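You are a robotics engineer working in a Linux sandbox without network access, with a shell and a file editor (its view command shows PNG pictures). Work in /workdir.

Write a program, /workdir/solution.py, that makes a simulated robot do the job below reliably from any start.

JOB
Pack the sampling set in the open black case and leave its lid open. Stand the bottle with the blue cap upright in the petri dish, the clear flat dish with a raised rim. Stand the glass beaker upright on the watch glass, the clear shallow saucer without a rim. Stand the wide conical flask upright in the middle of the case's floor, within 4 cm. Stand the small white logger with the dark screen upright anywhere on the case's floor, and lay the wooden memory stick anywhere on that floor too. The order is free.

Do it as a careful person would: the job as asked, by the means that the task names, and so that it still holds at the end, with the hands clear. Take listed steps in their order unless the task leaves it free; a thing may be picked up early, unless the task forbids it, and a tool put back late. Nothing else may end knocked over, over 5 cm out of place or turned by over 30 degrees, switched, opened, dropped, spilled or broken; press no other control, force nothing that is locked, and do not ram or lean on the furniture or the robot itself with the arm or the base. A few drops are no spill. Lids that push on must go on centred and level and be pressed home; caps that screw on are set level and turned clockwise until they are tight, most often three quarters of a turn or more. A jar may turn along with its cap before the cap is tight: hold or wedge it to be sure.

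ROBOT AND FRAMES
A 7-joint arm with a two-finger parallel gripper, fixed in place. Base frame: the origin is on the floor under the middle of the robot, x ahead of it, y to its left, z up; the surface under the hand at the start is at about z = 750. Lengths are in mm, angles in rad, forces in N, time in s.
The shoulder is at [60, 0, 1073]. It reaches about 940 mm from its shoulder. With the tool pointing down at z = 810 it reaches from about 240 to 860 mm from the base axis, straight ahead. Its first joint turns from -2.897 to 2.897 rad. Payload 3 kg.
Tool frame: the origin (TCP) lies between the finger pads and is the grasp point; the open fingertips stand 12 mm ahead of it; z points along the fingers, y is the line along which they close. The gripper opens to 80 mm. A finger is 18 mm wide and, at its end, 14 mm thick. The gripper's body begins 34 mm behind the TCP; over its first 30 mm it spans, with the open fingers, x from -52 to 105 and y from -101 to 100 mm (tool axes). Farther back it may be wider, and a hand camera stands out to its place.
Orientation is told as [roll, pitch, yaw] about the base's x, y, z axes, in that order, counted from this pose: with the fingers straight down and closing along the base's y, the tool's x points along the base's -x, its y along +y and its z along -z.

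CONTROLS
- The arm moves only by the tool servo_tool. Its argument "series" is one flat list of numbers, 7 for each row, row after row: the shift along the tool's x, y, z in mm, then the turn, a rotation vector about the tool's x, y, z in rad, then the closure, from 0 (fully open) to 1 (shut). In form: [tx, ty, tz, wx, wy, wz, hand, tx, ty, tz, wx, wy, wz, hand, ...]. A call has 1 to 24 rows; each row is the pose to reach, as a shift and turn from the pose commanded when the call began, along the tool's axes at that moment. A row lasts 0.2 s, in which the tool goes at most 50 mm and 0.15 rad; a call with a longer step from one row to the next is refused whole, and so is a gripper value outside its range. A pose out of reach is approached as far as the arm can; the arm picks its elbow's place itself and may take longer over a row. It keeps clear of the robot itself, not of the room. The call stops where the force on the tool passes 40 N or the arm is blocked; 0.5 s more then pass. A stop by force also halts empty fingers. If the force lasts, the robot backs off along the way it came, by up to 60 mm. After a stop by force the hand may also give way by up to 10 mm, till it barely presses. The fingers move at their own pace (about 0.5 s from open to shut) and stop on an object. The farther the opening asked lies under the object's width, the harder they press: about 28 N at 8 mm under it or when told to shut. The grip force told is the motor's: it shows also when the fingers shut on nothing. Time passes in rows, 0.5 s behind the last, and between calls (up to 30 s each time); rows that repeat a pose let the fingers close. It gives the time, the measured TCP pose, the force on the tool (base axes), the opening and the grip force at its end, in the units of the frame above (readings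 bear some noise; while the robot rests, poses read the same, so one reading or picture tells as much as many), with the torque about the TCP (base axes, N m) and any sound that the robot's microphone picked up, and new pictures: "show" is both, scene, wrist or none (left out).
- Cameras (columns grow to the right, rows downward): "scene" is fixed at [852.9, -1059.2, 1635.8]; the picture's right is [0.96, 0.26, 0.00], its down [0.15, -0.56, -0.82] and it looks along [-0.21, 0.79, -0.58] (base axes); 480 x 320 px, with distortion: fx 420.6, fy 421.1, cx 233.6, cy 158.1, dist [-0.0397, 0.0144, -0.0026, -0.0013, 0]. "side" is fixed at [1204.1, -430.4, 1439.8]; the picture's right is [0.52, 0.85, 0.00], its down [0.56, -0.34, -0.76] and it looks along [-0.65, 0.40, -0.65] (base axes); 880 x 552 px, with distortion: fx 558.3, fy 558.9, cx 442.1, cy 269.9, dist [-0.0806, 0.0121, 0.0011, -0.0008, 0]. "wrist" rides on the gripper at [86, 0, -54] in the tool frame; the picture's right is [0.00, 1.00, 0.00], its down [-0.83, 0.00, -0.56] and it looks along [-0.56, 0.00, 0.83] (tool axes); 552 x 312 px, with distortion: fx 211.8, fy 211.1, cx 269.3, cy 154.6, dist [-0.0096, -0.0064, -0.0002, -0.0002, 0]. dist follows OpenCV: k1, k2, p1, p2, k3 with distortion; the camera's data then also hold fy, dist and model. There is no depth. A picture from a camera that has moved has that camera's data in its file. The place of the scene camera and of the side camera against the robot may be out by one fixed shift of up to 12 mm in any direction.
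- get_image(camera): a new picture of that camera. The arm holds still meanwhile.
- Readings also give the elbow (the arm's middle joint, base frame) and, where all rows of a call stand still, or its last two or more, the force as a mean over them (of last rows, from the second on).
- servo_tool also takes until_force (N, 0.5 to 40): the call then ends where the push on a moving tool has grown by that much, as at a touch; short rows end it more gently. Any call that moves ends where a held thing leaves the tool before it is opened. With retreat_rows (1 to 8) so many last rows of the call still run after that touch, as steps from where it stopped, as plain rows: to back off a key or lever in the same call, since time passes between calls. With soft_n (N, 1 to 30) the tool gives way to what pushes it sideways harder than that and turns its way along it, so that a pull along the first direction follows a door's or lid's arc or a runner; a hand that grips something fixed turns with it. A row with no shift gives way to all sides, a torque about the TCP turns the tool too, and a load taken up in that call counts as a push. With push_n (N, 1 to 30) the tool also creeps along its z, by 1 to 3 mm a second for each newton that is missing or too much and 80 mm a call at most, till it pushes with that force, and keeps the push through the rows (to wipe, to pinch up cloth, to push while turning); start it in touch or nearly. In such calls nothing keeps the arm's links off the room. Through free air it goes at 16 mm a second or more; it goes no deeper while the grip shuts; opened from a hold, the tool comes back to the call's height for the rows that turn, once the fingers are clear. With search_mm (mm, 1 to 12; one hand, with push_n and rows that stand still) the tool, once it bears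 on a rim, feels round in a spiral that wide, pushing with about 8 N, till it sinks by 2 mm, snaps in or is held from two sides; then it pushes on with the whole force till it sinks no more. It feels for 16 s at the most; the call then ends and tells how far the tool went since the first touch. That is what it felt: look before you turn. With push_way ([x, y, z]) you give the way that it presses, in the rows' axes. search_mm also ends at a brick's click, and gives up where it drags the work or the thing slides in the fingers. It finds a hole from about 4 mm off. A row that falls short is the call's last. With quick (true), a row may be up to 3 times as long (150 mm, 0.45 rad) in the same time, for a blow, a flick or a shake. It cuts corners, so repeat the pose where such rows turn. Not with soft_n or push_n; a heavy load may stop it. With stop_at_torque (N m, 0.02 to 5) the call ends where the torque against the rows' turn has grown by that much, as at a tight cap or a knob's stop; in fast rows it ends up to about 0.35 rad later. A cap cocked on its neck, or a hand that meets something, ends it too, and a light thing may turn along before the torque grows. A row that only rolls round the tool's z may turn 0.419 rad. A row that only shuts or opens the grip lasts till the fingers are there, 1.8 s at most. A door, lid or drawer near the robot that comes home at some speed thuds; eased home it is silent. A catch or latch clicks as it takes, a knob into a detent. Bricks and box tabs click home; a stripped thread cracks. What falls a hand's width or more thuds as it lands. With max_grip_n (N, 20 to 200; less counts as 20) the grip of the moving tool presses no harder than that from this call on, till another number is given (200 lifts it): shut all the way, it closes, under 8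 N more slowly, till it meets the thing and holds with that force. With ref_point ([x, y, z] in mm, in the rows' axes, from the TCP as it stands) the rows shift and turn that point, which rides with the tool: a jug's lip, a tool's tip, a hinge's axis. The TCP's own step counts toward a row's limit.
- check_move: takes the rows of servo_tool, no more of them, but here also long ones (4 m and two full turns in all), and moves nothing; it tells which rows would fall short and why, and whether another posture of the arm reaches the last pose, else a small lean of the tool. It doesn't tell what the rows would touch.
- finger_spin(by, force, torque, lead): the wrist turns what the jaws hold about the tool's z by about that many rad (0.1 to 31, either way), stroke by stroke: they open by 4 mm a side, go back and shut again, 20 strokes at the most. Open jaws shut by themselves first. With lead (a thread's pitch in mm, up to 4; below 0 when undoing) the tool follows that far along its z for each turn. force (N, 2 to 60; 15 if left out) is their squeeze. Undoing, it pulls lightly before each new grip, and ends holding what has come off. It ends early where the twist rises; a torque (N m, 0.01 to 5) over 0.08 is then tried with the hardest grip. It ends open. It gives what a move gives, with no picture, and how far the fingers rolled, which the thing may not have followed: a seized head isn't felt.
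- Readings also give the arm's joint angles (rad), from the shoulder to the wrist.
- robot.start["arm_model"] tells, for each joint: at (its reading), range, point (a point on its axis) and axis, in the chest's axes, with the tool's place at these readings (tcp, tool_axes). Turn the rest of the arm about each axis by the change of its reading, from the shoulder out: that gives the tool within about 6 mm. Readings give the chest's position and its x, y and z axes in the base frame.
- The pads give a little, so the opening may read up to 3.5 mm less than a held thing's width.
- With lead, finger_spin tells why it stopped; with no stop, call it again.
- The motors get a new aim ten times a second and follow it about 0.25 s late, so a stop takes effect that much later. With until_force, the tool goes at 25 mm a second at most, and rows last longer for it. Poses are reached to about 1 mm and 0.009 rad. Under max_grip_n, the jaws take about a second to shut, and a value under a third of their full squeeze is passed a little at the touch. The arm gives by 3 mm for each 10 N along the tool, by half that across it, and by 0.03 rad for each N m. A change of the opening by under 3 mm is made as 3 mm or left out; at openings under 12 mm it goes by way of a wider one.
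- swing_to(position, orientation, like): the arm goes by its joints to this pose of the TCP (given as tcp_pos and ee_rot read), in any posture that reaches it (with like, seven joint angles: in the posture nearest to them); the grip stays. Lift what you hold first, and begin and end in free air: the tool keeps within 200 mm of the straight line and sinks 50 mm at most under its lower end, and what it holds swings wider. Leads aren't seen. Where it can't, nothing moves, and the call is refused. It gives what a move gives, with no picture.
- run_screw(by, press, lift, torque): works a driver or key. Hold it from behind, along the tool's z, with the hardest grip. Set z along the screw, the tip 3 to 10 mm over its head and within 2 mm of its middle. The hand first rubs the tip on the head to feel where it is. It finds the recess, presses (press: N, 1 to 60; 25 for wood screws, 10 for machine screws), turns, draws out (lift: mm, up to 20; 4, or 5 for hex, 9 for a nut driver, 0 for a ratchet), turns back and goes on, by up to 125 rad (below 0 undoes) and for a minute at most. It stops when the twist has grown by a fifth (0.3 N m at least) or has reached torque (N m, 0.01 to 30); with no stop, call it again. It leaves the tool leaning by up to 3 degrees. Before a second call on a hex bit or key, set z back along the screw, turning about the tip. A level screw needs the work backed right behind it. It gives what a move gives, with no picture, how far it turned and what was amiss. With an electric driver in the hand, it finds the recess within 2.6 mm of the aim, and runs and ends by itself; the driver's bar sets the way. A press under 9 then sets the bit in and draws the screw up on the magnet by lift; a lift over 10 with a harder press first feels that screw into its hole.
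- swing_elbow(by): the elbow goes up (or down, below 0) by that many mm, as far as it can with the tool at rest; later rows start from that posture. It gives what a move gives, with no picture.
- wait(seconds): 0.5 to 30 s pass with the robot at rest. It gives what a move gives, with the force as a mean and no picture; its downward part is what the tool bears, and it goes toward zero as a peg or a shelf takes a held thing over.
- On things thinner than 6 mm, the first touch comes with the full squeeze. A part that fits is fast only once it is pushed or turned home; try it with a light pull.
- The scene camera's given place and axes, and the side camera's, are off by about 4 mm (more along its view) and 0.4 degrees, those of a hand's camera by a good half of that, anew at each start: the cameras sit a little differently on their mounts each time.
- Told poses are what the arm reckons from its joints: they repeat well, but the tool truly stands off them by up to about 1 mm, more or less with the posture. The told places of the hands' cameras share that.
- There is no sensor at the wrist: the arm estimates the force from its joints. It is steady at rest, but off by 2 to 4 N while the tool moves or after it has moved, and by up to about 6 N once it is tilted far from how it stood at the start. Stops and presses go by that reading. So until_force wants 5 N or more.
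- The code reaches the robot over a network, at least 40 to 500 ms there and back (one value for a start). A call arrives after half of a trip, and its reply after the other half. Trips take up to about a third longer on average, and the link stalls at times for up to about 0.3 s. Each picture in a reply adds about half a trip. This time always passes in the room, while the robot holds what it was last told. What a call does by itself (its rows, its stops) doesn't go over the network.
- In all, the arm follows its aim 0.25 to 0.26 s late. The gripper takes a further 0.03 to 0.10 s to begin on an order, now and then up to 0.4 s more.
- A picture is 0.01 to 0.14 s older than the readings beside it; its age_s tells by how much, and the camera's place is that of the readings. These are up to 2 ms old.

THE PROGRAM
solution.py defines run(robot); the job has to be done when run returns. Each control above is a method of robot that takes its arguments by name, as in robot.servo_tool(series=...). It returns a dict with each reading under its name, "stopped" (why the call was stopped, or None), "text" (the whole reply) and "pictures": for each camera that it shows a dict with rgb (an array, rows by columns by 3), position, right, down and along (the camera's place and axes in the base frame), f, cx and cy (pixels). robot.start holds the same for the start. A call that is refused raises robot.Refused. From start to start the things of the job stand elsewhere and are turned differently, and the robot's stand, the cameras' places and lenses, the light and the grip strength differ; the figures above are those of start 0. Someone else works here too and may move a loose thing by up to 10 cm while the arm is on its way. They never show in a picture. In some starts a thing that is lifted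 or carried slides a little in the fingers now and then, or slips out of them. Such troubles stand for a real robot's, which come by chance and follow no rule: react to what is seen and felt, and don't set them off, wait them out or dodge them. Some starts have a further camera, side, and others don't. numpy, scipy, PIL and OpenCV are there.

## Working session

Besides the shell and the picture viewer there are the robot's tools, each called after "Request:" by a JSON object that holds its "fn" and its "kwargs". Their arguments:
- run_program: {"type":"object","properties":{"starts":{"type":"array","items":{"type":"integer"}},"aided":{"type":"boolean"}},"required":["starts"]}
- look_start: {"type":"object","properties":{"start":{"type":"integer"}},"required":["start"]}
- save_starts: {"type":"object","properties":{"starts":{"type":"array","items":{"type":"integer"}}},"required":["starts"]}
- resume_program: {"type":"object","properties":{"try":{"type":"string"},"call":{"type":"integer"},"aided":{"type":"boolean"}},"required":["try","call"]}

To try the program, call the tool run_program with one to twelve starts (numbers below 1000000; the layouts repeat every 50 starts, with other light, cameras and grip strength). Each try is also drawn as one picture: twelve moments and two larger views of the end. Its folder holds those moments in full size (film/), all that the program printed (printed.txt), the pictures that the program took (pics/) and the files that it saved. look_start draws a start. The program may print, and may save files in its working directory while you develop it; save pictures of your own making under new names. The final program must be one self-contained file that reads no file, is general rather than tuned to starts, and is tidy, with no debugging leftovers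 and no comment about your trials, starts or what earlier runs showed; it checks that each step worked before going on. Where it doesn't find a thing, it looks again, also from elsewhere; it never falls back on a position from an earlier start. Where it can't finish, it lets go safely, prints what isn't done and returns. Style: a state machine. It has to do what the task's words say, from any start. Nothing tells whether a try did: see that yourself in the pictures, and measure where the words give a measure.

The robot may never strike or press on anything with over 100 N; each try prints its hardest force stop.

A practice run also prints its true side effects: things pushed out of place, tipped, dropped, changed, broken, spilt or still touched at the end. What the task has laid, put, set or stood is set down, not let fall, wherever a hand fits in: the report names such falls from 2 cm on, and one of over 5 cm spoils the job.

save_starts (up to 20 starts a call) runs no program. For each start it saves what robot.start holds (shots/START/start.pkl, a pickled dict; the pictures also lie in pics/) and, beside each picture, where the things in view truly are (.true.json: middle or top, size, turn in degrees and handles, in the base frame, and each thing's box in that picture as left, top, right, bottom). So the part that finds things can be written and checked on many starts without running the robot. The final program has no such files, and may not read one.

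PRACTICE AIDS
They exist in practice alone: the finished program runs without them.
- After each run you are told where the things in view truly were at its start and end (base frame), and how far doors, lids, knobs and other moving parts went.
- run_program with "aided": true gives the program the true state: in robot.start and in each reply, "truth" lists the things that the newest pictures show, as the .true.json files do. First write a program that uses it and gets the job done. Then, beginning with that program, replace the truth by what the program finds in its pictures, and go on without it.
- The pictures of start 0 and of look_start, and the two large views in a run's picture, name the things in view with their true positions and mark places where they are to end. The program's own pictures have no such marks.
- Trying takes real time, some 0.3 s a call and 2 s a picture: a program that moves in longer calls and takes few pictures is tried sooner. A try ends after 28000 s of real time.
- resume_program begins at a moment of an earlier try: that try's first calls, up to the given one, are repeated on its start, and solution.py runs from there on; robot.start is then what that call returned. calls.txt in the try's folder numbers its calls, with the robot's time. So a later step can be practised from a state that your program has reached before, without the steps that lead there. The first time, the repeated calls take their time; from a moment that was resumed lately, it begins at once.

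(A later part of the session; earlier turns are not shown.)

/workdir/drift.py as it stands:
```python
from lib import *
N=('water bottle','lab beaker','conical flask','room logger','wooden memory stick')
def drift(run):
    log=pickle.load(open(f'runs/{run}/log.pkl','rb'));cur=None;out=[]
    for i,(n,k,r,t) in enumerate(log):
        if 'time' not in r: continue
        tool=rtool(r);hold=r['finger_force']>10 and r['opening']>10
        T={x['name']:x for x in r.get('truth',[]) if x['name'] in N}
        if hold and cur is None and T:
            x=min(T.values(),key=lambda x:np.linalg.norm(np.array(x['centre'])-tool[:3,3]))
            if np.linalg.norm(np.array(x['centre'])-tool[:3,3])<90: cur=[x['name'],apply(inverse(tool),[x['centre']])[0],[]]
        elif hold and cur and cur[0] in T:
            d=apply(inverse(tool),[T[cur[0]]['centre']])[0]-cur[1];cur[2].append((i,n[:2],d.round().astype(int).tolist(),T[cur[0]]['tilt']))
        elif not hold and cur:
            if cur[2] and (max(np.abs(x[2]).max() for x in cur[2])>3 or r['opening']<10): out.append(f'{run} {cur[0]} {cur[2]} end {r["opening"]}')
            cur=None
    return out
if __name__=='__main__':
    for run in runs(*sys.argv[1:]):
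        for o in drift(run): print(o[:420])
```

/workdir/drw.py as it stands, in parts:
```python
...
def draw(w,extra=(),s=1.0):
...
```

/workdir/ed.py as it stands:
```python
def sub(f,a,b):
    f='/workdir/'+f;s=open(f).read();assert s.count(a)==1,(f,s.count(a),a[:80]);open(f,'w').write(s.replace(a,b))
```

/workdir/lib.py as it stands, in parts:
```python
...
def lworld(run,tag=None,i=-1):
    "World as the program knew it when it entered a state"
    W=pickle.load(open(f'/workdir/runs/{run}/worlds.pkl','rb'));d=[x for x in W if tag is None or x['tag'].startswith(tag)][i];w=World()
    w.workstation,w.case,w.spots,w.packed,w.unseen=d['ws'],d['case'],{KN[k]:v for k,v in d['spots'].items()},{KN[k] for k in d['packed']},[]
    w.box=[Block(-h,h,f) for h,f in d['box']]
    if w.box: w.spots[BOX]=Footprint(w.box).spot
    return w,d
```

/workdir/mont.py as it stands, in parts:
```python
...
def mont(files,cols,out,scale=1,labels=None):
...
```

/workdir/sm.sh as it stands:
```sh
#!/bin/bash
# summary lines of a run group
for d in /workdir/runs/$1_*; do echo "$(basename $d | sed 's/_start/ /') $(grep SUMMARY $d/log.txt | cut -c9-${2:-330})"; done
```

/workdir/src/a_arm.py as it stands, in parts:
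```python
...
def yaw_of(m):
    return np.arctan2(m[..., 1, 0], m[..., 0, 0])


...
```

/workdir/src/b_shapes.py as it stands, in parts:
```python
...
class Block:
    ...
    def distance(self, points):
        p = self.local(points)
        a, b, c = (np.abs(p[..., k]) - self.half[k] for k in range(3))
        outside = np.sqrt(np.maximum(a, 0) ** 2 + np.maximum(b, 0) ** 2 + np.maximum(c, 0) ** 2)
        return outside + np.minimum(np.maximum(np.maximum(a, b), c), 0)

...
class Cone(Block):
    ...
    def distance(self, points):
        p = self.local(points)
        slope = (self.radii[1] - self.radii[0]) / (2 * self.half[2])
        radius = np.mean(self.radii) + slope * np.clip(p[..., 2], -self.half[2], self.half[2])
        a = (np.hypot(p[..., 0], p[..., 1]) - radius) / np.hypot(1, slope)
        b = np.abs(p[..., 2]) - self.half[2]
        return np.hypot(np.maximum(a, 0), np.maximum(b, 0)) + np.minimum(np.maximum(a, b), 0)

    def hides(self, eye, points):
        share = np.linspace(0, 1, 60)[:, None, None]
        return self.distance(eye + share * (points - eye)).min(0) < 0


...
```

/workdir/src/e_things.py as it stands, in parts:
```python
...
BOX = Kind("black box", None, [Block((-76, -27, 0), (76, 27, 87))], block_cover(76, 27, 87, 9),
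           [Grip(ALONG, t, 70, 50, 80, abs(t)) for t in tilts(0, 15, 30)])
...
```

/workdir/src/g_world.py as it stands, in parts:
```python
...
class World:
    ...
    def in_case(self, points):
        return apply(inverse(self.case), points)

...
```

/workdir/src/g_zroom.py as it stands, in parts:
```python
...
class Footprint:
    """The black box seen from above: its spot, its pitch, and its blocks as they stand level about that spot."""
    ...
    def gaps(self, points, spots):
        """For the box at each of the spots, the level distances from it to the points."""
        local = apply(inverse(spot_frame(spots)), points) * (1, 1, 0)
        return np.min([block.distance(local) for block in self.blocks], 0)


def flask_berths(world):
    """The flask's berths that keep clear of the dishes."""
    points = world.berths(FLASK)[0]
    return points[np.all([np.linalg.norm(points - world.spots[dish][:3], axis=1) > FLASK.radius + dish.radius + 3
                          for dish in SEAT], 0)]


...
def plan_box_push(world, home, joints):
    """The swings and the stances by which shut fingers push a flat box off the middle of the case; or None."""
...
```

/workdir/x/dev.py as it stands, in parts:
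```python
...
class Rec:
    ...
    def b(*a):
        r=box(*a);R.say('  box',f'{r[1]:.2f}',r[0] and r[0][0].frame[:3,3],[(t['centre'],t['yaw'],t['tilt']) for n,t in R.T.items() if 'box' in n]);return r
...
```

Request:
{"fn": "run_program", "kwargs": {"starts": [168,151,117,112,120,121,122,128], "aided": true}}

```text
start 168: the program ran to its end; ended at 256 s after 139 calls; force stops 0; side effects: water bottle/cap is still touched; picture: runs/012_start168/film.png
truly, at the start (base frame, mm): wooden memory stick middle [407.0, 619.0, 851.0], turned -177.0 degrees; tool case top [648.0, 205.0, 754.0], turned 1.0 degrees; room logger middle [663.0, 672.0, 884.0], turned -12.0 degrees; water bottle middle [399.0, 34.0, 818.0], turned 3.0 degrees; petri dish middle [556.0, 271.0, 761.0], turned 91.0 degrees; lab beaker middle [379.0, 207.0, 797.0], turned 62.0 degrees; watch glass middle [740.0, 274.0, 760.0], turned 87.0 degrees; conical flask middle [559.0, -189.0, 822.0], turned -132.0 degrees; cap middle [399.0, 34.0, 879.0], turned 3.0 degrees; tool case middle [648.0, 205.0, 770.0], turned 1.0 degrees; tool case lid middle [644.0, 343.0, 933.0], turned to 100.0 degrees (shut 0.0, open 100.0); small black box middle [751.0, 204.0, 801.0], turned -94.0 degrees; black box lid middle [767.0, 203.0, 802.0], turned -94.0 degrees
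truly, at the end (base frame, mm): wooden memory stick middle [583.0, 141.0, 759.0], turned 61.0 degrees; tool case top [648.0, 205.0, 754.0], turned 1.0 degrees; room logger middle [668.0, 127.0, 792.0], turned -29.0 degrees; water bottle middle [557.0, 255.0, 898.0], turned -26.0 degrees; petri dish middle [556.0, 271.0, 761.0], turned 91.0 degrees; lab beaker middle [379.0, 207.0, 797.0], turned 62.0 degrees; watch glass middle [748.0, 289.0, 759.0], turned 109.0 degrees; conical flask middle [559.0, -189.0, 822.0], turned -132.0 degrees; cap middle [557.0, 255.0, 959.0], turned -26.0 degrees; tool case lid middle [644.0, 343.0, 933.0], turned to 100.0 degrees (shut 0.0, open 100.0); logger key middle [668.0, 127.0, 831.0], slid to -0.0 (shut 0.0, open 2.0); tool case middle [648.0, 205.0, 770.0], turned 1.0 degrees; 10 mm spanner middle [592.0, 362.0, 753.0], turned -170.0 degrees; down key middle [545.0, 429.0, 771.0], slid to -0.0 (shut 0.0, open 3.0); right key middle [564.0, 429.0, 771.0], slid to -0.0 (shut 0.0, open 3.0); left key middle [526.0, 428.0, 771.0], slid to -0.0 (shut 0.0, open 3.0)
truly, parts that move: tool case lid turns from 0 (shut) to 100 (open) degrees: 100 at the start, 100 to 100 on the way, 100 at the end; second alt key slides from 0 (shut) to 3 (open) mm: -0 at the start, -0 to -0 on the way, -0 at the end; space key slides from 0 (shut) to 3 (open) mm: -0 at the start, -0 to -0 on the way, -0 at the end; sys key slides from 0 (shut) to 3 (open) mm: -0 at the start, -0 to -0 on the way, -0 at the end; menu key slides from 0 (shut) to 3 (open) mm: -0 at the start, -0 to -0 on the way, -0 at the end; second ctrl key slides from 0 (shut) to 3 (open) mm: -0 at the start, -0 to -0 on the way, -0 at the end; logger key slides from 0 (shut) to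 2 (open) mm: -0 at the start, -0 to -0 on the way, -0 at the end; monitor screen turns from 0 (shut) to 14 (open) degrees: -0 at the start, -0.1 to -0 on the way, -0.1 at the end

start 151: the program ran to its end; ended at 138 s after 86 calls; force stops 0; side effects: beaker is still touched; picture: runs/012_start151/film.png
truly, at the start (base frame, mm): wooden memory stick middle [435.0, 613.0, 851.0], turned -150.0 degrees; tool case top [601.0, 72.0, 754.0], turned 95.0 degrees; room logger middle [653.0, 617.0, 884.0], turned -167.0 degrees; water bottle middle [398.0, 90.0, 818.0], turned 151.0 degrees; petri dish middle [542.0, -24.0, 761.0], turned -175.0 degrees; lab beaker middle [319.0, 225.0, 797.0], turned 11.0 degrees; watch glass middle [525.0, 155.0, 759.0], turned -175.0 degrees; conical flask middle [500.0, -181.0, 822.0], turned 38.0 degrees; tool case lid middle [464.0, 59.0, 933.0], turned to 100.0 degrees (shut 0.0, open 100.0); cap middle [398.0, 90.0, 879.0], turned 151.0 degrees; 10 mm spanner middle [447.0, 5.0, 753.0], turned -77.0 degrees; tool case middle [601.0, 72.0, 770.0], turned 95.0 degrees
truly, at the end (base frame, mm): wooden memory stick middle [673.0, -3.0, 759.0], turned -114.0 degrees; tool case top [601.0, 72.0, 754.0], turned 95.0 degrees; room logger middle [657.0, 158.0, 792.0], turned -99.0 degrees; water bottle middle [398.0, 90.0, 818.0], turned 151.0 degrees; petri dish middle [542.0, -24.0, 761.0], turned -175.0 degrees; lab beaker middle [539.0, 157.0, 883.0], turned 176.0 degrees; watch glass middle [525.0, 155.0, 759.0], turned -175.0 degrees; conical flask middle [500.0, -181.0, 822.0], turned 38.0 degrees; tool case lid middle [463.0, 59.0, 933.0], turned to 100.0 degrees (shut 0.0, open 100.0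); cap middle [398.0, 90.0, 879.0], turned 151.0 degrees; tool case middle [601.0, 72.0, 770.0], turned 95.0 degrees; small black box middle [745.0, 221.0, 792.0], turned -85.0 degrees; 10 mm spanner middle [447.0, 5.0, 753.0], turned -77.0 degrees; black box lid middle [761.0, 222.0, 794.0], turned -85.0 degrees; left key middle [526.0, 428.0, 771.0], slid to -0.0 (shut 0.0, open 3.0); down key middle [545.0, 429.0, 771.0], slid to -0.0 (shut 0.0, open 3.0)
truly, parts that move: tool case lid turns from 0 (shut) to 100 (open) degrees: 100 at the start, 100 to 100 on the way, 100 at the end; second alt key slides from 0 (shut) to 3 (open) mm: -0 at the start, -0 to -0 on the way, -0 at the end; space key slides from 0 (shut) to 3 (open) mm: -0 at the start, -0 to -0 on the way, -0 at the end; sys key slides from 0 (shut) to 3 (open) mm: -0 at the start, -0 to -0 on the way, -0 at the end; menu key slides from 0 (shut) to 3 (open) mm: -0 at the start, -0 to -0 on the way, -0 at the end; pad zero key slides from 0 (shut) to 3 (open) mm: -0 at the start, -0 to -0 on the way, -0 at the end; logger key slides from 0 (shut) to 2 (open) mm: -0 at the start, -0 to -0 on the way, -0 at the end; monitor screen turns from 0 (shut) to 14 (open) degrees: -0 at the start, -0.1 to -0 on the way, -0.1 at the end

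start 117: the program ran to its end; ended at 168 s after 98 calls; force stops 0; side effects: beaker is still touched; picture: runs/012_start117/film.png
truly, at the start (base frame, mm): wooden memory stick middle [413.0, 623.0, 851.0], turned -128.0 degrees; tool case top [641.0, 150.0, 754.0], turned 91.0 degrees; room logger middle [664.0, 620.0, 884.0], turned -174.0 degrees; water bottle middle [414.0, 76.0, 818.0], turned 29.0 degrees; petri dish middle [575.0, 58.0, 761.0], turned -179.0 degrees; lab beaker middle [350.0, 250.0, 797.0], turned -162.0 degrees; watch glass middle [571.0, 238.0, 759.0], turned -179.0 degrees; conical flask middle [490.0, -211.0, 822.0], turned -141.0 degrees; chromatograph standby key middle [-8.0, 343.0, 1163.0], slid to -0.0 (shut 0.0, open 2.0); chromatograph cool key middle [-34.0, 343.0, 1163.0], slid to -0.0 (shut 0.0, open 2.0); chromatograph plus key middle [-22.0, 343.0, 974.0], slid to -0.0 (shut 0.0, open 2.0); chromatograph stop key middle [-58.0, 343.0, 1163.0], slid to -0.0 (shut 0.0, open 2.0); chromatograph start key middle [-82.0, 343.0, 1163.0], slid to -0.0 (shut 0.0, open 2.0); ctrl key middle [236.0, 422.0, 771.0], slid to -0.0 (shut 0.0, open 3.0); shift key middle [236.0, 441.0, 771.0], slid to -0.0 (shut 0.0, open 3.0); fn key middle [260.0, 422.0, 771.0], slid to -0.0 (shut 0.0, open 3.0)
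truly, at the end (base frame, mm): wooden memory stick middle [691.0, 71.0, 759.0], turned -59.0 degrees; tool case top [641.0, 150.0, 754.0], turned 91.0 degrees; room logger middle [659.0, 86.0, 792.0], turned 31.0 degrees; water bottle middle [414.0, 76.0, 818.0], turned 29.0 degrees; petri dish middle [575.0, 58.0, 761.0], turned -179.0 degrees; lab beaker middle [582.0, 241.0, 883.0], turned -44.0 degrees; watch glass middle [571.0, 238.0, 759.0], turned -179.0 degrees; conical flask middle [490.0, -211.0, 822.0], turned -141.0 degrees; tool case lid middle [503.0, 147.0, 933.0], turned to 100.0 degrees (shut 0.0, open 100.0); black box lid middle [707.0, 212.0, 789.0], turned -82.0 degrees; tool case middle [641.0, 150.0, 770.0], turned 91.0 degrees; small black box middle [706.0, 213.0, 777.0], turned -82.0 degrees; cap middle [414.0, 76.0, 879.0], turned 29.0 degrees; right key middle [564.0, 429.0, 771.0], slid to -0.0 (shut 0.0, open 3.0); pad zero key middle [600.0, 430.0, 771.0], slid to -0.0 (shut 0.0, open 3.0); down key middle [545.0, 429.0, 771.0], slid to -0.0 (shut 0.0, open 3.0)
truly, parts that move: chromatograph standby key slides from 0 (shut) to 2 (open) mm: -0 at the start, -0 to -0 on the way, -0 at the end; chromatograph cool key slides from 0 (shut) to 2 (open) mm: -0 at the start, -0 to -0 on the way, -0 at the end; chromatograph plus key slides from 0 (shut) to 2 (open) mm: -0 at the start, -0 to -0 on the way, -0 at the end; chromatograph stop key slides from 0 (shut) to 2 (open) mm: -0 at the start, -0 to -0 on the way, -0 at the end; chromatograph start key slides from 0 (shut) to 2 (open) mm: -0 at the start, -0 to -0 on the way, -0 at the end; ctrl key slides from 0 (shut) to 3 (open) mm: -0 at the start, -0 to -0 on the way, -0 at the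 end; shift key slides from 0 (shut) to 3 (open) mm: -0 at the start, -0 to -0 on the way, -0 at the end; fn key slides from 0 (shut) to 3 (open) mm: -0 at the start, -0 to -0 on the way, -0 at the end

start 112: the program ran to its end; ended at 219 s after 120 calls; force stops 0; side effects: beaker is still touched; picture: runs/012_start112/film.png
truly, at the start (base frame, mm): wooden memory stick middle [394.0, 724.0, 851.0], turned -74.0 degrees; tool case top [624.0, 295.0, 754.0], turned 175.0 degrees; room logger middle [619.0, 717.0, 884.0], turned 15.0 degrees; water bottle middle [387.0, 137.0, 818.0], turned 115.0 degrees; petri dish middle [707.0, 219.0, 761.0], turned -95.0 degrees; lab beaker middle [316.0, 330.0, 797.0], turned -131.0 degrees; watch glass middle [528.0, 235.0, 759.0], turned -95.0 degrees; conical flask middle [418.0, -94.0, 822.0], turned -60.0 degrees; cap middle [387.0, 137.0, 879.0], turned 115.0 degrees; tool case lid middle [611.0, 157.0, 933.0], turned to 100.0 degrees (shut 0.0, open 100.0); 10 mm spanner middle [661.0, 133.0, 753.0], turned 1.0 degrees; tool case middle [624.0, 295.0, 770.0], turned 175.0 degrees
truly, at the end (base frame, mm): wooden memory stick middle [551.0, 366.0, 759.0], turned 115.0 degrees; tool case top [624.0, 295.0, 754.0], turned 175.0 degrees; room logger middle [530.0, 318.0, 792.0], turned -140.0 degrees; water bottle middle [387.0, 137.0, 818.0], turned 115.0 degrees; petri dish middle [707.0, 219.0, 761.0], turned -95.0 degrees; lab beaker middle [527.0, 250.0, 882.0], turned -36.0 degrees; watch glass middle [528.0, 235.0, 759.0], turned -95.0 degrees; conical flask middle [418.0, -94.0, 822.0], turned -60.0 degrees; logger key middle [530.0, 318.0, 831.0], slid to -0.0 (shut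 0.0, open 2.0); tool case lid middle [611.0, 157.0, 933.0], turned to 100.0 degrees (shut 0.0, open 100.0); cap middle [387.0, 137.0, 879.0], turned 115.0 degrees; tool case middle [624.0, 295.0, 770.0], turned 175.0 degrees; black box lid middle [688.0, 318.0, 797.0], turned -90.0 degrees; small black box middle [687.0, 316.0, 785.0], turned -90.0 degrees; 10 mm spanner middle [661.0, 133.0, 753.0], turned 1.0 degrees; left key middle [526.0, 528.0, 771.0], slid to -0.0 (shut 0.0, open 3.0)
truly, parts that move: tool case lid turns from 0 (shut) to 100 (open) degrees: 100 at the start, 100 to 100 on the way, 100 at the end; space key slides from 0 (shut) to 3 (open) mm: -0 at the start, -0 to -0 on the way, -0 at the end; second alt key slides from 0 (shut) to 3 (open) mm: -0 at the start, -0 to -0 on the way, -0 at the end; sys key slides from 0 (shut) to 3 (open) mm: -0 at the start, -0 to -0 on the way, -0 at the end; menu key slides from 0 (shut) to 3 (open) mm: -0 at the start, -0 to -0 on the way, -0 at the end; alt key slides from 0 (shut) to 3 (open) mm: -0 at the start, -0 to -0 on the way, -0 at the end; logger key slides from 0 (shut) to 2 (open) mm: -0 at the start, -0 to -0 on the way, -0 at the end; pad zero key slides from 0 (shut) to 3 (open) mm: -0 at the start, -0 to -0 on the way, -0 at the end

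start 120: the program ran to its end; ended at 130 s after 80 calls; force stops 0; side effects: beaker is still touched; picture: runs/012_start120/film.png
truly, at the start (base frame, mm): wooden memory stick middle [341.0, 678.0, 851.0], turned -154.0 degrees; tool case top [602.0, 214.0, 754.0], turned -177.0 degrees; room logger middle [608.0, 689.0, 884.0], turned 15.0 degrees; water bottle middle [280.0, 186.0, 818.0], turned -75.0 degrees; petri dish middle [695.0, 151.0, 761.0], turned -87.0 degrees; lab beaker middle [323.0, 294.0, 797.0], turned -157.0 degrees; watch glass middle [516.0, 141.0, 759.0], turned -87.0 degrees; conical flask middle [461.0, -111.0, 822.0], turned -156.0 degrees; cap middle [280.0, 186.0, 879.0], turned -75.0 degrees; tool case lid middle [609.0, 76.0, 933.0], turned to 100.0 degrees (shut 0.0, open 100.0); tool case middle [602.0, 214.0, 770.0], turned -177.0 degrees; small black box middle [689.0, 258.0, 804.0], turned -91.0 degrees; 10 mm spanner middle [662.0, 59.0, 753.0], turned 11.0 degrees
truly, at the end (base frame, mm): wooden memory stick middle [551.0, 276.0, 759.0], turned -57.0 degrees; tool case top [602.0, 214.0, 754.0], turned -177.0 degrees; room logger middle [507.0, 224.0, 792.0], turned -177.0 degrees; water bottle middle [280.0, 186.0, 818.0], turned -75.0 degrees; petri dish middle [695.0, 151.0, 761.0], turned -87.0 degrees; lab beaker middle [515.0, 156.0, 883.0], turned -89.0 degrees; watch glass middle [516.0, 141.0, 759.0], turned -87.0 degrees; conical flask middle [461.0, -111.0, 822.0], turned -156.0 degrees; logger key middle [507.0, 224.0, 831.0], slid to -0.0 (shut 0.0, open 2.0); tool case lid middle [609.0, 76.0, 933.0], turned to 100.0 degrees (shut 0.0, open 100.0); tool case middle [602.0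, 214.0, 770.0], turned -177.0 degrees; small black box middle [689.0, 258.0, 803.0], turned -91.0 degrees; cap middle [280.0, 186.0, 879.0], turned -75.0 degrees; 10 mm spanner middle [662.0, 59.0, 753.0], turned 11.0 degrees; black box lid middle [712.0, 258.0, 805.0], turned -91.0 degrees; vial cap middle [800.0, 204.0, 782.0], turned 0.0 degrees
truly, parts that move: tool case lid turns from 0 (shut) to 100 (open) degrees: 100 at the start, 100 to 100 on the way, 100 at the end; second alt key slides from 0 (shut) to 3 (open) mm: -0 at the start, -0 to -0 on the way, -0 at the end; space key slides from 0 (shut) to 3 (open) mm: -0 at the start, -0 to -0 on the way, -0 at the end; sys key slides from 0 (shut) to 3 (open) mm: -0 at the start, -0 to -0 on the way, -0 at the end; menu key slides from 0 (shut) to 3 (open) mm: -0 at the start, -0 to -0 on the way, -0 at the end; second ctrl key slides from 0 (shut) to 3 (open) mm: -0 at the start, -0 to -0 on the way, -0 at the end; logger key slides from 0 (shut) to 2 (open) mm: -0 at the start, -0 to -0 on the way, -0 at the end; monitor screen turns from 0 (shut) to 14 (open) degrees: -0 at the start, -0.1 to -0 on the way, -0.1 at the end

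start 121: the program ran to its end; ended at 147 s after 77 calls; force stops 0; side effects: beaker is still touched; picture: runs/012_start121/film.png
truly, at the start (base frame, mm): wooden memory stick middle [749.0, 275.0, 851.0], turned 162.0 degrees; tool case top [589.0, -255.0, 754.0], turned 138.0 degrees; room logger middle [912.0, 106.0, 884.0], turned 35.0 degrees; water bottle middle [367.0, -144.0, 818.0], turned 64.0 degrees; petri dish middle [611.0, -366.0, 761.0], turned -132.0 degrees; lab beaker middle [478.0, -31.0, 797.0], turned 35.0 degrees; watch glass middle [477.0, -246.0, 759.0], turned -132.0 degrees; conical flask middle [339.0, -349.0, 822.0], turned -134.0 degrees; tool case lid middle [497.0, -358.0, 933.0], turned to 100.0 degrees (shut 0.0, open 100.0); cap middle [367.0, -144.0, 879.0], turned 64.0 degrees; 10 mm spanner middle [522.0, -407.0, 753.0], turned -35.0 degrees
truly, at the end (base frame, mm): wooden memory stick middle [574.0, -178.0, 759.0], turned 94.0 degrees; tool case top [589.0, -255.0, 754.0], turned 138.0 degrees; room logger middle [560.0, -145.0, 792.0], turned -177.0 degrees; water bottle middle [367.0, -144.0, 818.0], turned 64.0 degrees; petri dish middle [611.0, -366.0, 761.0], turned -132.0 degrees; lab beaker middle [486.0, -239.0, 882.0], turned 108.0 degrees; watch glass middle [477.0, -246.0, 759.0], turned -132.0 degrees; conical flask middle [339.0, -349.0, 822.0], turned -134.0 degrees; tool case lid middle [497.0, -358.0, 933.0], turned to 100.0 degrees (shut 0.0, open 100.0); cap middle [367.0, -144.0, 879.0], turned 64.0 degrees; tool case middle [589.0, -255.0, 770.0], turned 138.0 degrees; small black box middle [700.0, -279.0, 815.0], turned -134.0 degrees; 10 mm spanner middle [522.0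, -407.0, 753.0], turned -35.0 degrees; black box lid middle [714.0, -293.0, 817.0], turned -134.0 degrees; vial cap middle [745.0, -386.0, 782.0], turned -45.0 degrees; vial cap middle [776.0, -355.0, 782.0], turned -45.0 degrees
truly, parts that move: tool case lid turns from 0 (shut) to 100 (open) degrees: 100 at the start, 100 to 100 on the way, 100 at the end; space key slides from 0 (shut) to 3 (open) mm: -0 at the start, -0 to -0 on the way, -0 at the end; alt key slides from 0 (shut) to 3 (open) mm: -0 at the start, -0 to -0 on the way, -0 at the end; second alt key slides from 0 (shut) to 3 (open) mm: -0 at the start, -0 to -0 on the way, -0 at the end; fn key slides from 0 (shut) to 3 (open) mm: -0 at the start, -0 to -0 on the way, -0 at the end; letter b key slides from 0 (shut) to 3 (open) mm: -0 at the start, -0 to -0 on the way, -0 at the end; letter v key slides from 0 (shut) to 3 (open) mm: -0 at the start, -0 to -0 on the way, -0 at the end; letter n key slides from 0 (shut) to 3 (open) mm: -0 at the start, -0 to -0 on the way, -0 at the end

start 122: the program ran to its end; ended at 145 s after 77 calls; force stops 0; side effects: beaker is still touched; picture: runs/012_start122/film.png
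truly, at the start (base frame, mm): wooden memory stick middle [443.0, 564.0, 851.0], turned 137.0 degrees; tool case top [705.0, 63.0, 754.0], turned 168.0 degrees; room logger middle [713.0, 622.0, 884.0], turned -12.0 degrees; water bottle middle [475.0, -6.0, 818.0], turned -51.0 degrees; petri dish middle [778.0, -23.0, 761.0], turned -102.0 degrees; lab beaker middle [362.0, 204.0, 797.0], turned 152.0 degrees; watch glass middle [603.0, 16.0, 759.0], turned -102.0 degrees; conical flask middle [371.0, -131.0, 822.0], turned -28.0 degrees; cap middle [475.0, -6.0, 879.0], turned -51.0 degrees; tool case lid middle [676.0, -72.0, 933.0], turned to 100.0 degrees (shut 0.0, open 100.0); 10 mm spanner middle [721.0, -103.0, 753.0], turned -5.0 degrees
truly, at the end (base frame, mm): wooden memory stick middle [655.0, 139.0, 759.0], turned 108.0 degrees; tool case top [705.0, 63.0, 754.0], turned 168.0 degrees; room logger middle [599.0, 102.0, 792.0], turned 77.0 degrees; water bottle middle [475.0, -6.0, 818.0], turned -51.0 degrees; petri dish middle [778.0, -23.0, 761.0], turned -102.0 degrees; lab beaker middle [606.0, 31.0, 882.0], turned -120.0 degrees; watch glass middle [603.0, 16.0, 759.0], turned -102.0 degrees; conical flask middle [371.0, -131.0, 822.0], turned -28.0 degrees; logger key middle [599.0, 102.0, 831.0], slid to -0.0 (shut 0.0, open 2.0); tool case lid middle [676.0, -72.0, 933.0], turned to 100.0 degrees (shut 0.0, open 100.0); cap middle [475.0, -6.0, 879.0], turned -51.0 degrees; tool case middle [705.0, 63.0, 770.0], turned 168.0 degrees; small black box middle [783.0, 133.0, 821.0], turned -86.0 degrees; 10 mm spanner middle [721.0, -103.0, 753.0], turned -5.0 degrees; black box lid middle [799.0, 133.0, 824.0], turned -86.0 degrees;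 vial cap middle [900.0, 104.0, 782.0], turned 0.0 degrees
truly, parts that move: tool case lid turns from 0 (shut) to 100 (open) degrees: 100 at the start, 100 to 100 on the way, 100 at the end; space key slides from 0 (shut) to 3 (open) mm: -0 at the start, -0 to -0 on the way, -0 at the end; second alt key slides from 0 (shut) to 3 (open) mm: -0 at the start, -0 to -0 on the way, -0 at the end; sys key slides from 0 (shut) to 3 (open) mm: -0 at the start, -0 to -0 on the way, -0 at the end; letter n key slides from 0 (shut) to 3 (open) mm: -0 at the start, -0 to -0 on the way, -0 at the end; letter m key slides from 0 (shut) to 3 (open) mm: -0 at the start, -0 to -0 on the way, -0 at the end; alt key slides from 0 (shut) to 3 (open) mm: -0 at the start, -0 to -0 on the way, -0 at the end; logger key slides from 0 (shut) to 2 (open) mm: -0 at the start, -0 to -0 on the way, -0 at the end

start 128: the program ran to its end; ended at 188 s after 110 calls; force stops 0; side effects: beaker is still touched; picture: runs/012_start128/film.png
truly, at the start (base frame, mm): wooden memory stick middle [824.0, 170.0, 851.0], turned -80.0 degrees; tool case top [636.0, -279.0, 754.0], turned 125.0 degrees; room logger middle [963.0, 42.0, 884.0], turned 114.0 degrees; water bottle middle [460.0, -112.0, 818.0], turned -111.0 degrees; petri dish middle [632.0, -392.0, 761.0], turned -145.0 degrees; lab beaker middle [540.0, -39.0, 797.0], turned -170.0 degrees; watch glass middle [528.0, -245.0, 759.0], turned -145.0 degrees; conical flask middle [373.0, -460.0, 822.0], turned 89.0 degrees; cap middle [460.0, -112.0, 879.0], turned -111.0 degrees; tool case lid middle [523.0, -359.0, 933.0], turned to 100.0 degrees (shut 0.0, open 100.0); tool case middle [636.0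, -279.0, 770.0], turned 125.0 degrees; 10 mm spanner middle [535.0, -414.0, 753.0], turned -47.0 degrees
truly, at the end (base frame, mm): wooden memory stick middle [651.0, -191.0, 759.0], turned -115.0 degrees; tool case top [636.0, -279.0, 754.0], turned 125.0 degrees; room logger middle [583.0, -181.0, 792.0], turned -145.0 degrees; water bottle middle [460.0, -112.0, 818.0], turned -111.0 degrees; petri dish middle [632.0, -392.0, 761.0], turned -145.0 degrees; lab beaker middle [537.0, -241.0, 882.0], turned 97.0 degrees; watch glass middle [528.0, -245.0, 759.0], turned -145.0 degrees; conical flask middle [373.0, -460.0, 822.0], turned 89.0 degrees; logger key middle [583.0, -181.0, 831.0], slid to -0.0 (shut 0.0, open 2.0); tool case lid middle [523.0, -359.0, 933.0], turned to 100.0 degrees (shut 0.0, open 100.0); cap middle [460.0, -112.0, 879.0], turned -111.0 degrees; tool case middle [636.0, -279.0, 770.0], turned 125.0 degrees; small black box middle [740.0, -311.0, 817.0], turned -130.0 degrees; 10 mm spanner middle [535.0, -414.0, 753.0], turned -47.0 degrees; black box lid middle [752.0, -323.0, 819.0], turned -130.0 degrees; vial cap middle [780.0, -421.0, 782.0], turned -45.0 degrees
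truly, parts that move: tool case lid turns from 0 (shut) to 100 (open) degrees: 100 at the start, 100 to 100 on the way, 100 at the end; space key slides from 0 (shut) to 3 (open) mm: -0 at the start, -0 to -0 on the way, -0 at the end; second alt key slides from 0 (shut) to 3 (open) mm: -0 at the start, -0 to -0 on the way, -0 at the end; sys key slides from 0 (shut) to 3 (open) mm: -0 at the start, -0 to -0 on the way, -0 at the end; menu key slides from 0 (shut) to 3 (open) mm: -0 at the start, -0 to -0 on the way, -0 at the end; alt key slides from 0 (shut) to 3 (open) mm: -0 at the start, -0 to -0 on the way, -0 at the end; logger key slides from 0 (shut) to 2 (open) mm: -0 at the start, -0 to -0 on the way, -0 at the end; prt key slides from 0 (shut) to 3 (open) mm: -0 at the start, -0 to -0 on the way, -0 at the end
```

```bash
cd /workdir && ./sm.sh 012 500; grep -h "shows" runs/012_*/log.txt | awk '{print $2,$(NF-3),$(NF-2),$NF}' | sort | tr '\n' ';'
```

```text
012 112 woo log bea15!BAD(z834,t0) bot330!BAD(z750,t0) fla440!BAD(z750,t0) 343s calls121 push_box box; push_box box; CRASH ValueError: operands could not be broadcast together with shapes (60,1,1) (31,31,3) 
012 117 woo log bea11!BAD(z835,t0) bot162!BAD(z750,t0) fla391!BAD(z750,t0) 292s calls99 push_box box; CRASH ValueError: operands could not be broadcast together with shapes (60,1,1) (31,31,3) 
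012 120 woo log bea15!BAD(z835,t0) bot416!BAD(z750,t0) fla354!BAD(z750,t0) 241s calls81 CRASH ValueError: operands could not be broadcast together with shapes (60,1,1) (31,31,3) 
012 121 woo log bea11!BAD(z835,t0) bot330!BAD(z750,t0) fla267!BAD(z750,t0) 251s calls78 CRASH ValueError: operands could not be broadcast together with shapes (60,1,1) (31,31,3) 
012 122 woo log bea15!BAD(z834,t0) bot303!BAD(z750,t0) fla386!BAD(z750,t0) 253s calls78 CRASH ValueError: operands could not be broadcast together with shapes (60,1,1) (31,31,3) 
012 128 woo log bea10!BAD(z834,t0) bot329!BAD(z750,t0) fla319!BAD(z750,t0) 305s calls111 slide@try_hold beaker [  0.4   0.1 -14.8] true[  0.8   0.6 -17. ]; release beaker; relocate beaker; moved lab beaker 89 t0 @approach beaker; relocate beaker; CRASH ValueError: operands could not be broadcast together with shapes (60,1,1) (31,31,3) 
012 151 woo log bea14!BAD(z835,t0) bot184!BAD(z750,t0) fla272!BAD(z750,t0) 250s calls87 slide@aim stick [ 0. -0. -0.] true[ 2.2 -0.6 -6. ]; slide@set_down stick [ 0. -0. -0.] true[ 2.2 -0.3 -5.1]; retry stick; slide@aim stick [ 0. -0. -0.] true[ 2.2 -0.6 -5. ]; CRASH ValueError: operands could not be broadcast together with shapes (60,1,1) (31,31,3) 
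012 168 woo log bea378!BAD(z750,t0) bot16!BAD(z830,t0) fla404!BAD(z750,t0) 467s calls140 moved watch glass 1 t0 @grasp box; shift box; moved watch glass 17 t0 @shift box; release box; relocate box; slide@aim stick [ 0. -0. -0.] true[ 0.3  0.7 -7. ]; moved small black box 5 t84 @set_down stick; slide@set_down stick [ 0. -0. -0.] true[ 0.9  1.3 -6.9]; retry stick; slide@aim stick [ 0. -0. -0.] true[ 1.3  0.7 -7. ]; slide@set_down stick [ 0. -0. -0.] true[ 0.4  0.6 -6.7]; retry stick; slide@aim sti
beaker True 0.30 5.7;beaker True 0.35 0.6;beaker True 0.36 0.8;beaker True 0.40 0.5;beaker True 0.46 1.7;beaker True 0.47 0.9;beaker True 0.51 1.1;beaker True 0.57 0.3;bottle True 0.68 0.4;logger True 0.44 0.5;logger True 0.53 0.3;logger True 0.55 0.6;logger True 0.58 2.1;logger True 0.69 0.7;logger True 0.72 1.0;logger True 0.74 0.3;logger True 0.83 0.7;wooden True 0.50 0.3;wooden True 0.51 0.9;wooden True 0.55 0.4;wooden True 0.69 1.3;wooden True 0.71 1.1;wooden True 0.72 0.4;wooden True 0.73 0.5;wooden True 0.75 0.5;
```

```bash
cd /workdir && python - <<'E'
from ed import sub
sub('src/b_shapes.py','''        share = np.linspace(0, 1, 60)[:, None, None]
        return self.distance(eye + share * (points - eye)).min(0) < 0''','''        return self.distance(eye + np.multiply.outer(np.linspace(0, 1, 40), points - eye)).min(0) < 0''')
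E
python drift.py 012 | cut -c1-330; grep -A14 "^shift box" runs/012_start168/log.txt | cut -c1-170;  grep "^  box\|watch glass\|SUMM" runs/012_start168/log.txt | cut -c1-900; echo; grep "^  box\|MOVED\|search w\|search p" runs/012_start112/log.txt | cut -c1-170
```

```text
012_start117 wooden memory stick [(45, 'se', [0, 0, 0], 0), (47, 'sw', [-1, 0, 0], 0), (48, 'sw', [0, 0, 0], 0), (49, 'sw', [0, 0, 0], 0), (50, 'sw', [-1, 0, 0], 0), (52, 'se', [-1, 0, 4], 2), (53, 'se', [-2, 0, 4], 2)] end 77.9
012_start128 lab beaker [(75, 'se', [3, 0, 16], 0), (77, 'se', [3, 0, 15], 0)] end 79.9
012_start151 wooden memory stick [(28, 'se', [0, 0, 0], 1), (30, 'sw', [0, 0, 0], 1), (31, 'sw', [1, -1, 2], 1), (32, 'sw', [2, -1, 5], 3), (34, 'se', [2, -1, 5], 3), (35, 'se', [2, -1, 5], 1), (37, 'se', [2, 0, 4], 1), (38, 'sw', [2, -1, 5], 1), (40, 'se', [1, -1, 5], 2), (41, 'se', [1, -1, 5], 0)] end 39.9
012_start168 wooden memory stick [(57, 'se', [0, 0, 0], 0), (59, 'sw', [1, 0, 2], 2), (60, 'sw', [1, 1, 4], 5), (61, 'sw', [1, 0, 4], 5), (63, 'se', [0, 0, 4], 5), (64, 'se', [0, 0, 4], 4), (66, 'se', [0, 1, 4], 4), (67, 'sw', [0, 1, 4], 4), (69, 'se', [0, 1, 4], 4), (70, 'se', [1, 1, 4], 4), (72, 'se', [1, 1, 4], 4), (73, 'sw',
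shift box
    34 servo 72 [735.8, 169.7, 827.6] [0.3, -1.8, 0.4] 47.4 28.3  
  MOVED watch glass [739. 275. 759.] [748. 289. 759.] 0
  MOVED small black box [754. 204. 825.] [735. 169. 801.] 90
  MOVED black box lid [765. 204. 826.] [746. 172. 801.] 90
    35 servo 74 [759.4, 165.8, 828.0] [-0.2, -1.6, -0.4] 47.4 27.6  
  MOVED small black box [735. 169. 801.] [758. 165. 801.] 90
  MOVED black box lid [746. 172. 801.] [770. 166. 802.] 90
    36 servo 76 [759.6, 166.0, 823.4] [1.4, -0.5, 2.0] 47.4 27.9 stopped in row 9: the force on the tool changed by as much as was asked; the commanded pose now lies 
  MOVED small black box [758. 165. 801.] [758. 166. 797.] 90
  MOVED black box lid [770. 166. 802.] [770. 167. 797.] 90
release box
    37 servo 77 [759.6, 166.0, 823.3] [1.5, -0.7, 1.5] 80.0 0.1  
    38 servo 79 [758.8, 169.5, 889.1] [-0.5, -1.0, -1.1] 80.0 0.1  
relocate box
  box 0.85 [766.6 202.  800.4] [([751.0, 204.0, 801.0], -94.0, 85), ([767.0, 203.0, 802.0], -94.0, 90)]
  search watch glass 4 0.64 e[ 0.9 -0.9] z10 0.8s
  search watch glass 4 0.64 e[ 0.9 -0.9] z10 0.6s
  MOVED watch glass [740. 275. 760.] [739. 275. 759.] 0
  MOVED watch glass [739. 275. 759.] [748. 289. 759.] 0
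  box 0.82 [770.  165.7 795.5] [([758.0, 166.0, 796.0], -88.0, 90), ([770.0, 167.0, 797.0], -88.0, 90)]
  search watch glass 4 0.93 e[ 0.  -0.9] z0 0.5s
SUMMARY woo log bea378!BAD(z750,t0) bot16!BAD(z830,t0) fla404!BAD(z750,t0) 467s calls140 moved watch glass 1 t0 @grasp box; shift box; moved watch glass 17 t0 @shift box; release box; relocate box; slide@aim stick [ 0. -0. -0.] true[ 0.3  0.7 -7. ]; moved small black box 5 t84 @set_down stick; slide@set_down stick [ 0. -0. -0.] true[ 0.9  1.3 -6.9]; retry stick; slide@aim stick [ 0. -0. -0.] true[ 1.3  0.7 -7. ]; slide@set_down stick [ 0. -0. -0.] true[ 0.4  0.6 -6.7]; retry stick; slide@aim stick [ 0. -0. -0.] true[ 0.3  0.7 -7. ]; slide@set_down stick [-0.  0.  0.] true[ 0.1  0.7 -6.5]; retry stick; slide@aim stick [ 0. -0. -0.] true[ 0.3  0.7 -7. ]; slide@set_down stick [ 0. -0. -0.] true[ 0.3  0.6 -6.6]; retry stick; slide@aim stick [ 0. -0. -0.] true[ 0.3  0.7 -7. ]; slide@set_down stick [-0.  0.  0.] true[ 0.9  0.8 -6.2]; retry stick; slide@aim stick [ 3.  -1.6 -7.7] true[ 0.3  0.7

  search wooden memory stick 2 0.81 e[ 1.1 -0.7] z-0 y1 0.8s
  search white memory stick 2 0.77 e[-0.   0.3] z0 y-0 0.8s
  box 0.75 [684.7 317.2 796.2] [([684.0, 317.0, 797.0], -91.0, 7), ([684.0, 315.0, 785.0], -91.0, 7)]
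  search watch glass 4 0.92 e[-0.2 -0.4] z0 0.3s
  search petri dish 4 0.52 e[-0.5 -0.1] z0 0.4s
  MOVED black box lid [684. 317. 797.] [688. 318. 797.] 7
  box 0.75 [689.3 318.  796.3] [([688.0, 318.0, 797.0], -90.0, 7), ([687.0, 316.0, 785.0], -90.0, 7)]
  search watch glass 4 0.90 e[-0.1 -0.4] z0 0.7s
  search petri dish 4 0.55 e[ 0.  -0.9] z0 0.7s
  box 0.74 [689.2 318.1 796.3] [([688.0, 318.0, 797.0], -90.0, 7), ([687.0, 316.0, 785.0], -90.0, 7)]
  search watch glass 4 0.89 e[-0.1 -0.3] z0 0.4s
  search petri dish 4 0.51 e[ 0.3 -1.1] z0 0.5s
```

```bash
cd /workdir && grep -A7 "^push_box" runs/012_start112/log.txt | cut -c1-170; python - <<'E'
from drw import *
ims=[];lab=[]
for r,tag,i in (('012_start112','push',0),('012_start112','push',1),('012_start120','aim',-1),('012_start121','aim',-1),('012_start122','aim',-1),('012_start128','aim',-1)):
    w,d=lworld(r,tag,i);ims.append(draw(w));lab.append(r[-3:]+tag);b=Footprint(w.box)
    print(r,w.in_case([w.spots[BOX][:3]]),np.degrees(w.spots[BOX][3]-yaw_of(w.case)).round(),np.degrees(b.pitch).round(),b.gaps(flask_berths(w),b.spot).max())
    if tag=='push':
        p=plan_box_push(w,b.spot,d['joints']);print(w.in_case(p[1][:,:3]),np.degrees(p[1][0,3:]))
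mont(ims,3,'v/a.png',1,lab)
E
```

```text
push_box box
    26 servo 52 [610.9, 331.4, 991.9] [-1.1, -1.6, 0.4] 0.0 26.4  
    27 swing 56 [613.5, 296.1, 1020.5] [-0.5, -1.1, -0.2] 0.0 26.3  
    28 swing 57 [612.7, 296.4, 851.2] [-0.5, -1.2, -0.9] 0.0 25.9  
    29 servo 60 [613.3, 296.5, 786.5] [-0.2, -1.5, 0.4] 0.0 25.9  
    30 servo 63 [634.2, 295.7, 786.2] [-0.3, -0.8, 0.1] 0.0 26.2  
  MOVED black box lid [684. 317. 797.] [688. 318. 797.] 7
    31 servo 65 [612.8, 296.2, 851.2] [0.2, -0.9, -0.5] 0.0 26.1  
--
push_box box
    43 servo 87 [610.0, 331.7, 992.0] [-1.1, -1.7, 1.3] 0.0 26.5  
    44 swing 90 [617.7, 296.7, 1021.2] [0.7, -1.5, -1.1] 0.0 27.0  
    45 swing 91 [618.3, 295.7, 850.5] [0.8, -0.1, 0.6] 0.0 26.5  
    46 servo 95 [618.5, 296.0, 786.1] [0.3, -1.3, 0.3] 0.0 26.4  
    47 servo 96 [633.7, 296.1, 786.2] [0.2, -1.7, -0.9] 0.0 26.5  
    48 servo 99 [617.9, 295.7, 850.9] [-0.1, 0.0, 0.2] 0.0 26.7  
inspect_case box
012_start112 [[-58.67 -27.53   8.25]] -86.0 7.0 50.865434833125505
[[ 11.19  -1.59 101.  ]
 [ 11.19  -1.59  68.5 ]
 [ 11.19  -1.59  36.  ]
 [ -9.89  -3.06  36.  ]] [178.79   0.  ]
012_start112 [[-63.21 -29.24   8.45]] -85.0 8.0 55.95470063361711
[[  6.16  -2.52 101.  ]
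 [  6.16  -2.52  68.5 ]
 [  6.16  -2.52  36.  ]
 [ -9.82  -3.97  36.  ]] [179.87   0.  ]
012_start120 [[-100.09  -40.32   10.82]] 86.0 -6.0 105.25109270978385
012_start121 [[-106.02  -56.31   21.96]] -272.0 16.0 112.15294596205024
012_start122 [[-64.78 -86.35  28.99]] -254.0 21.0 93.1460773172114
012_start128 [[-90.87 -67.85  22.76]] -256.0 17.0 111.76541231572253
```

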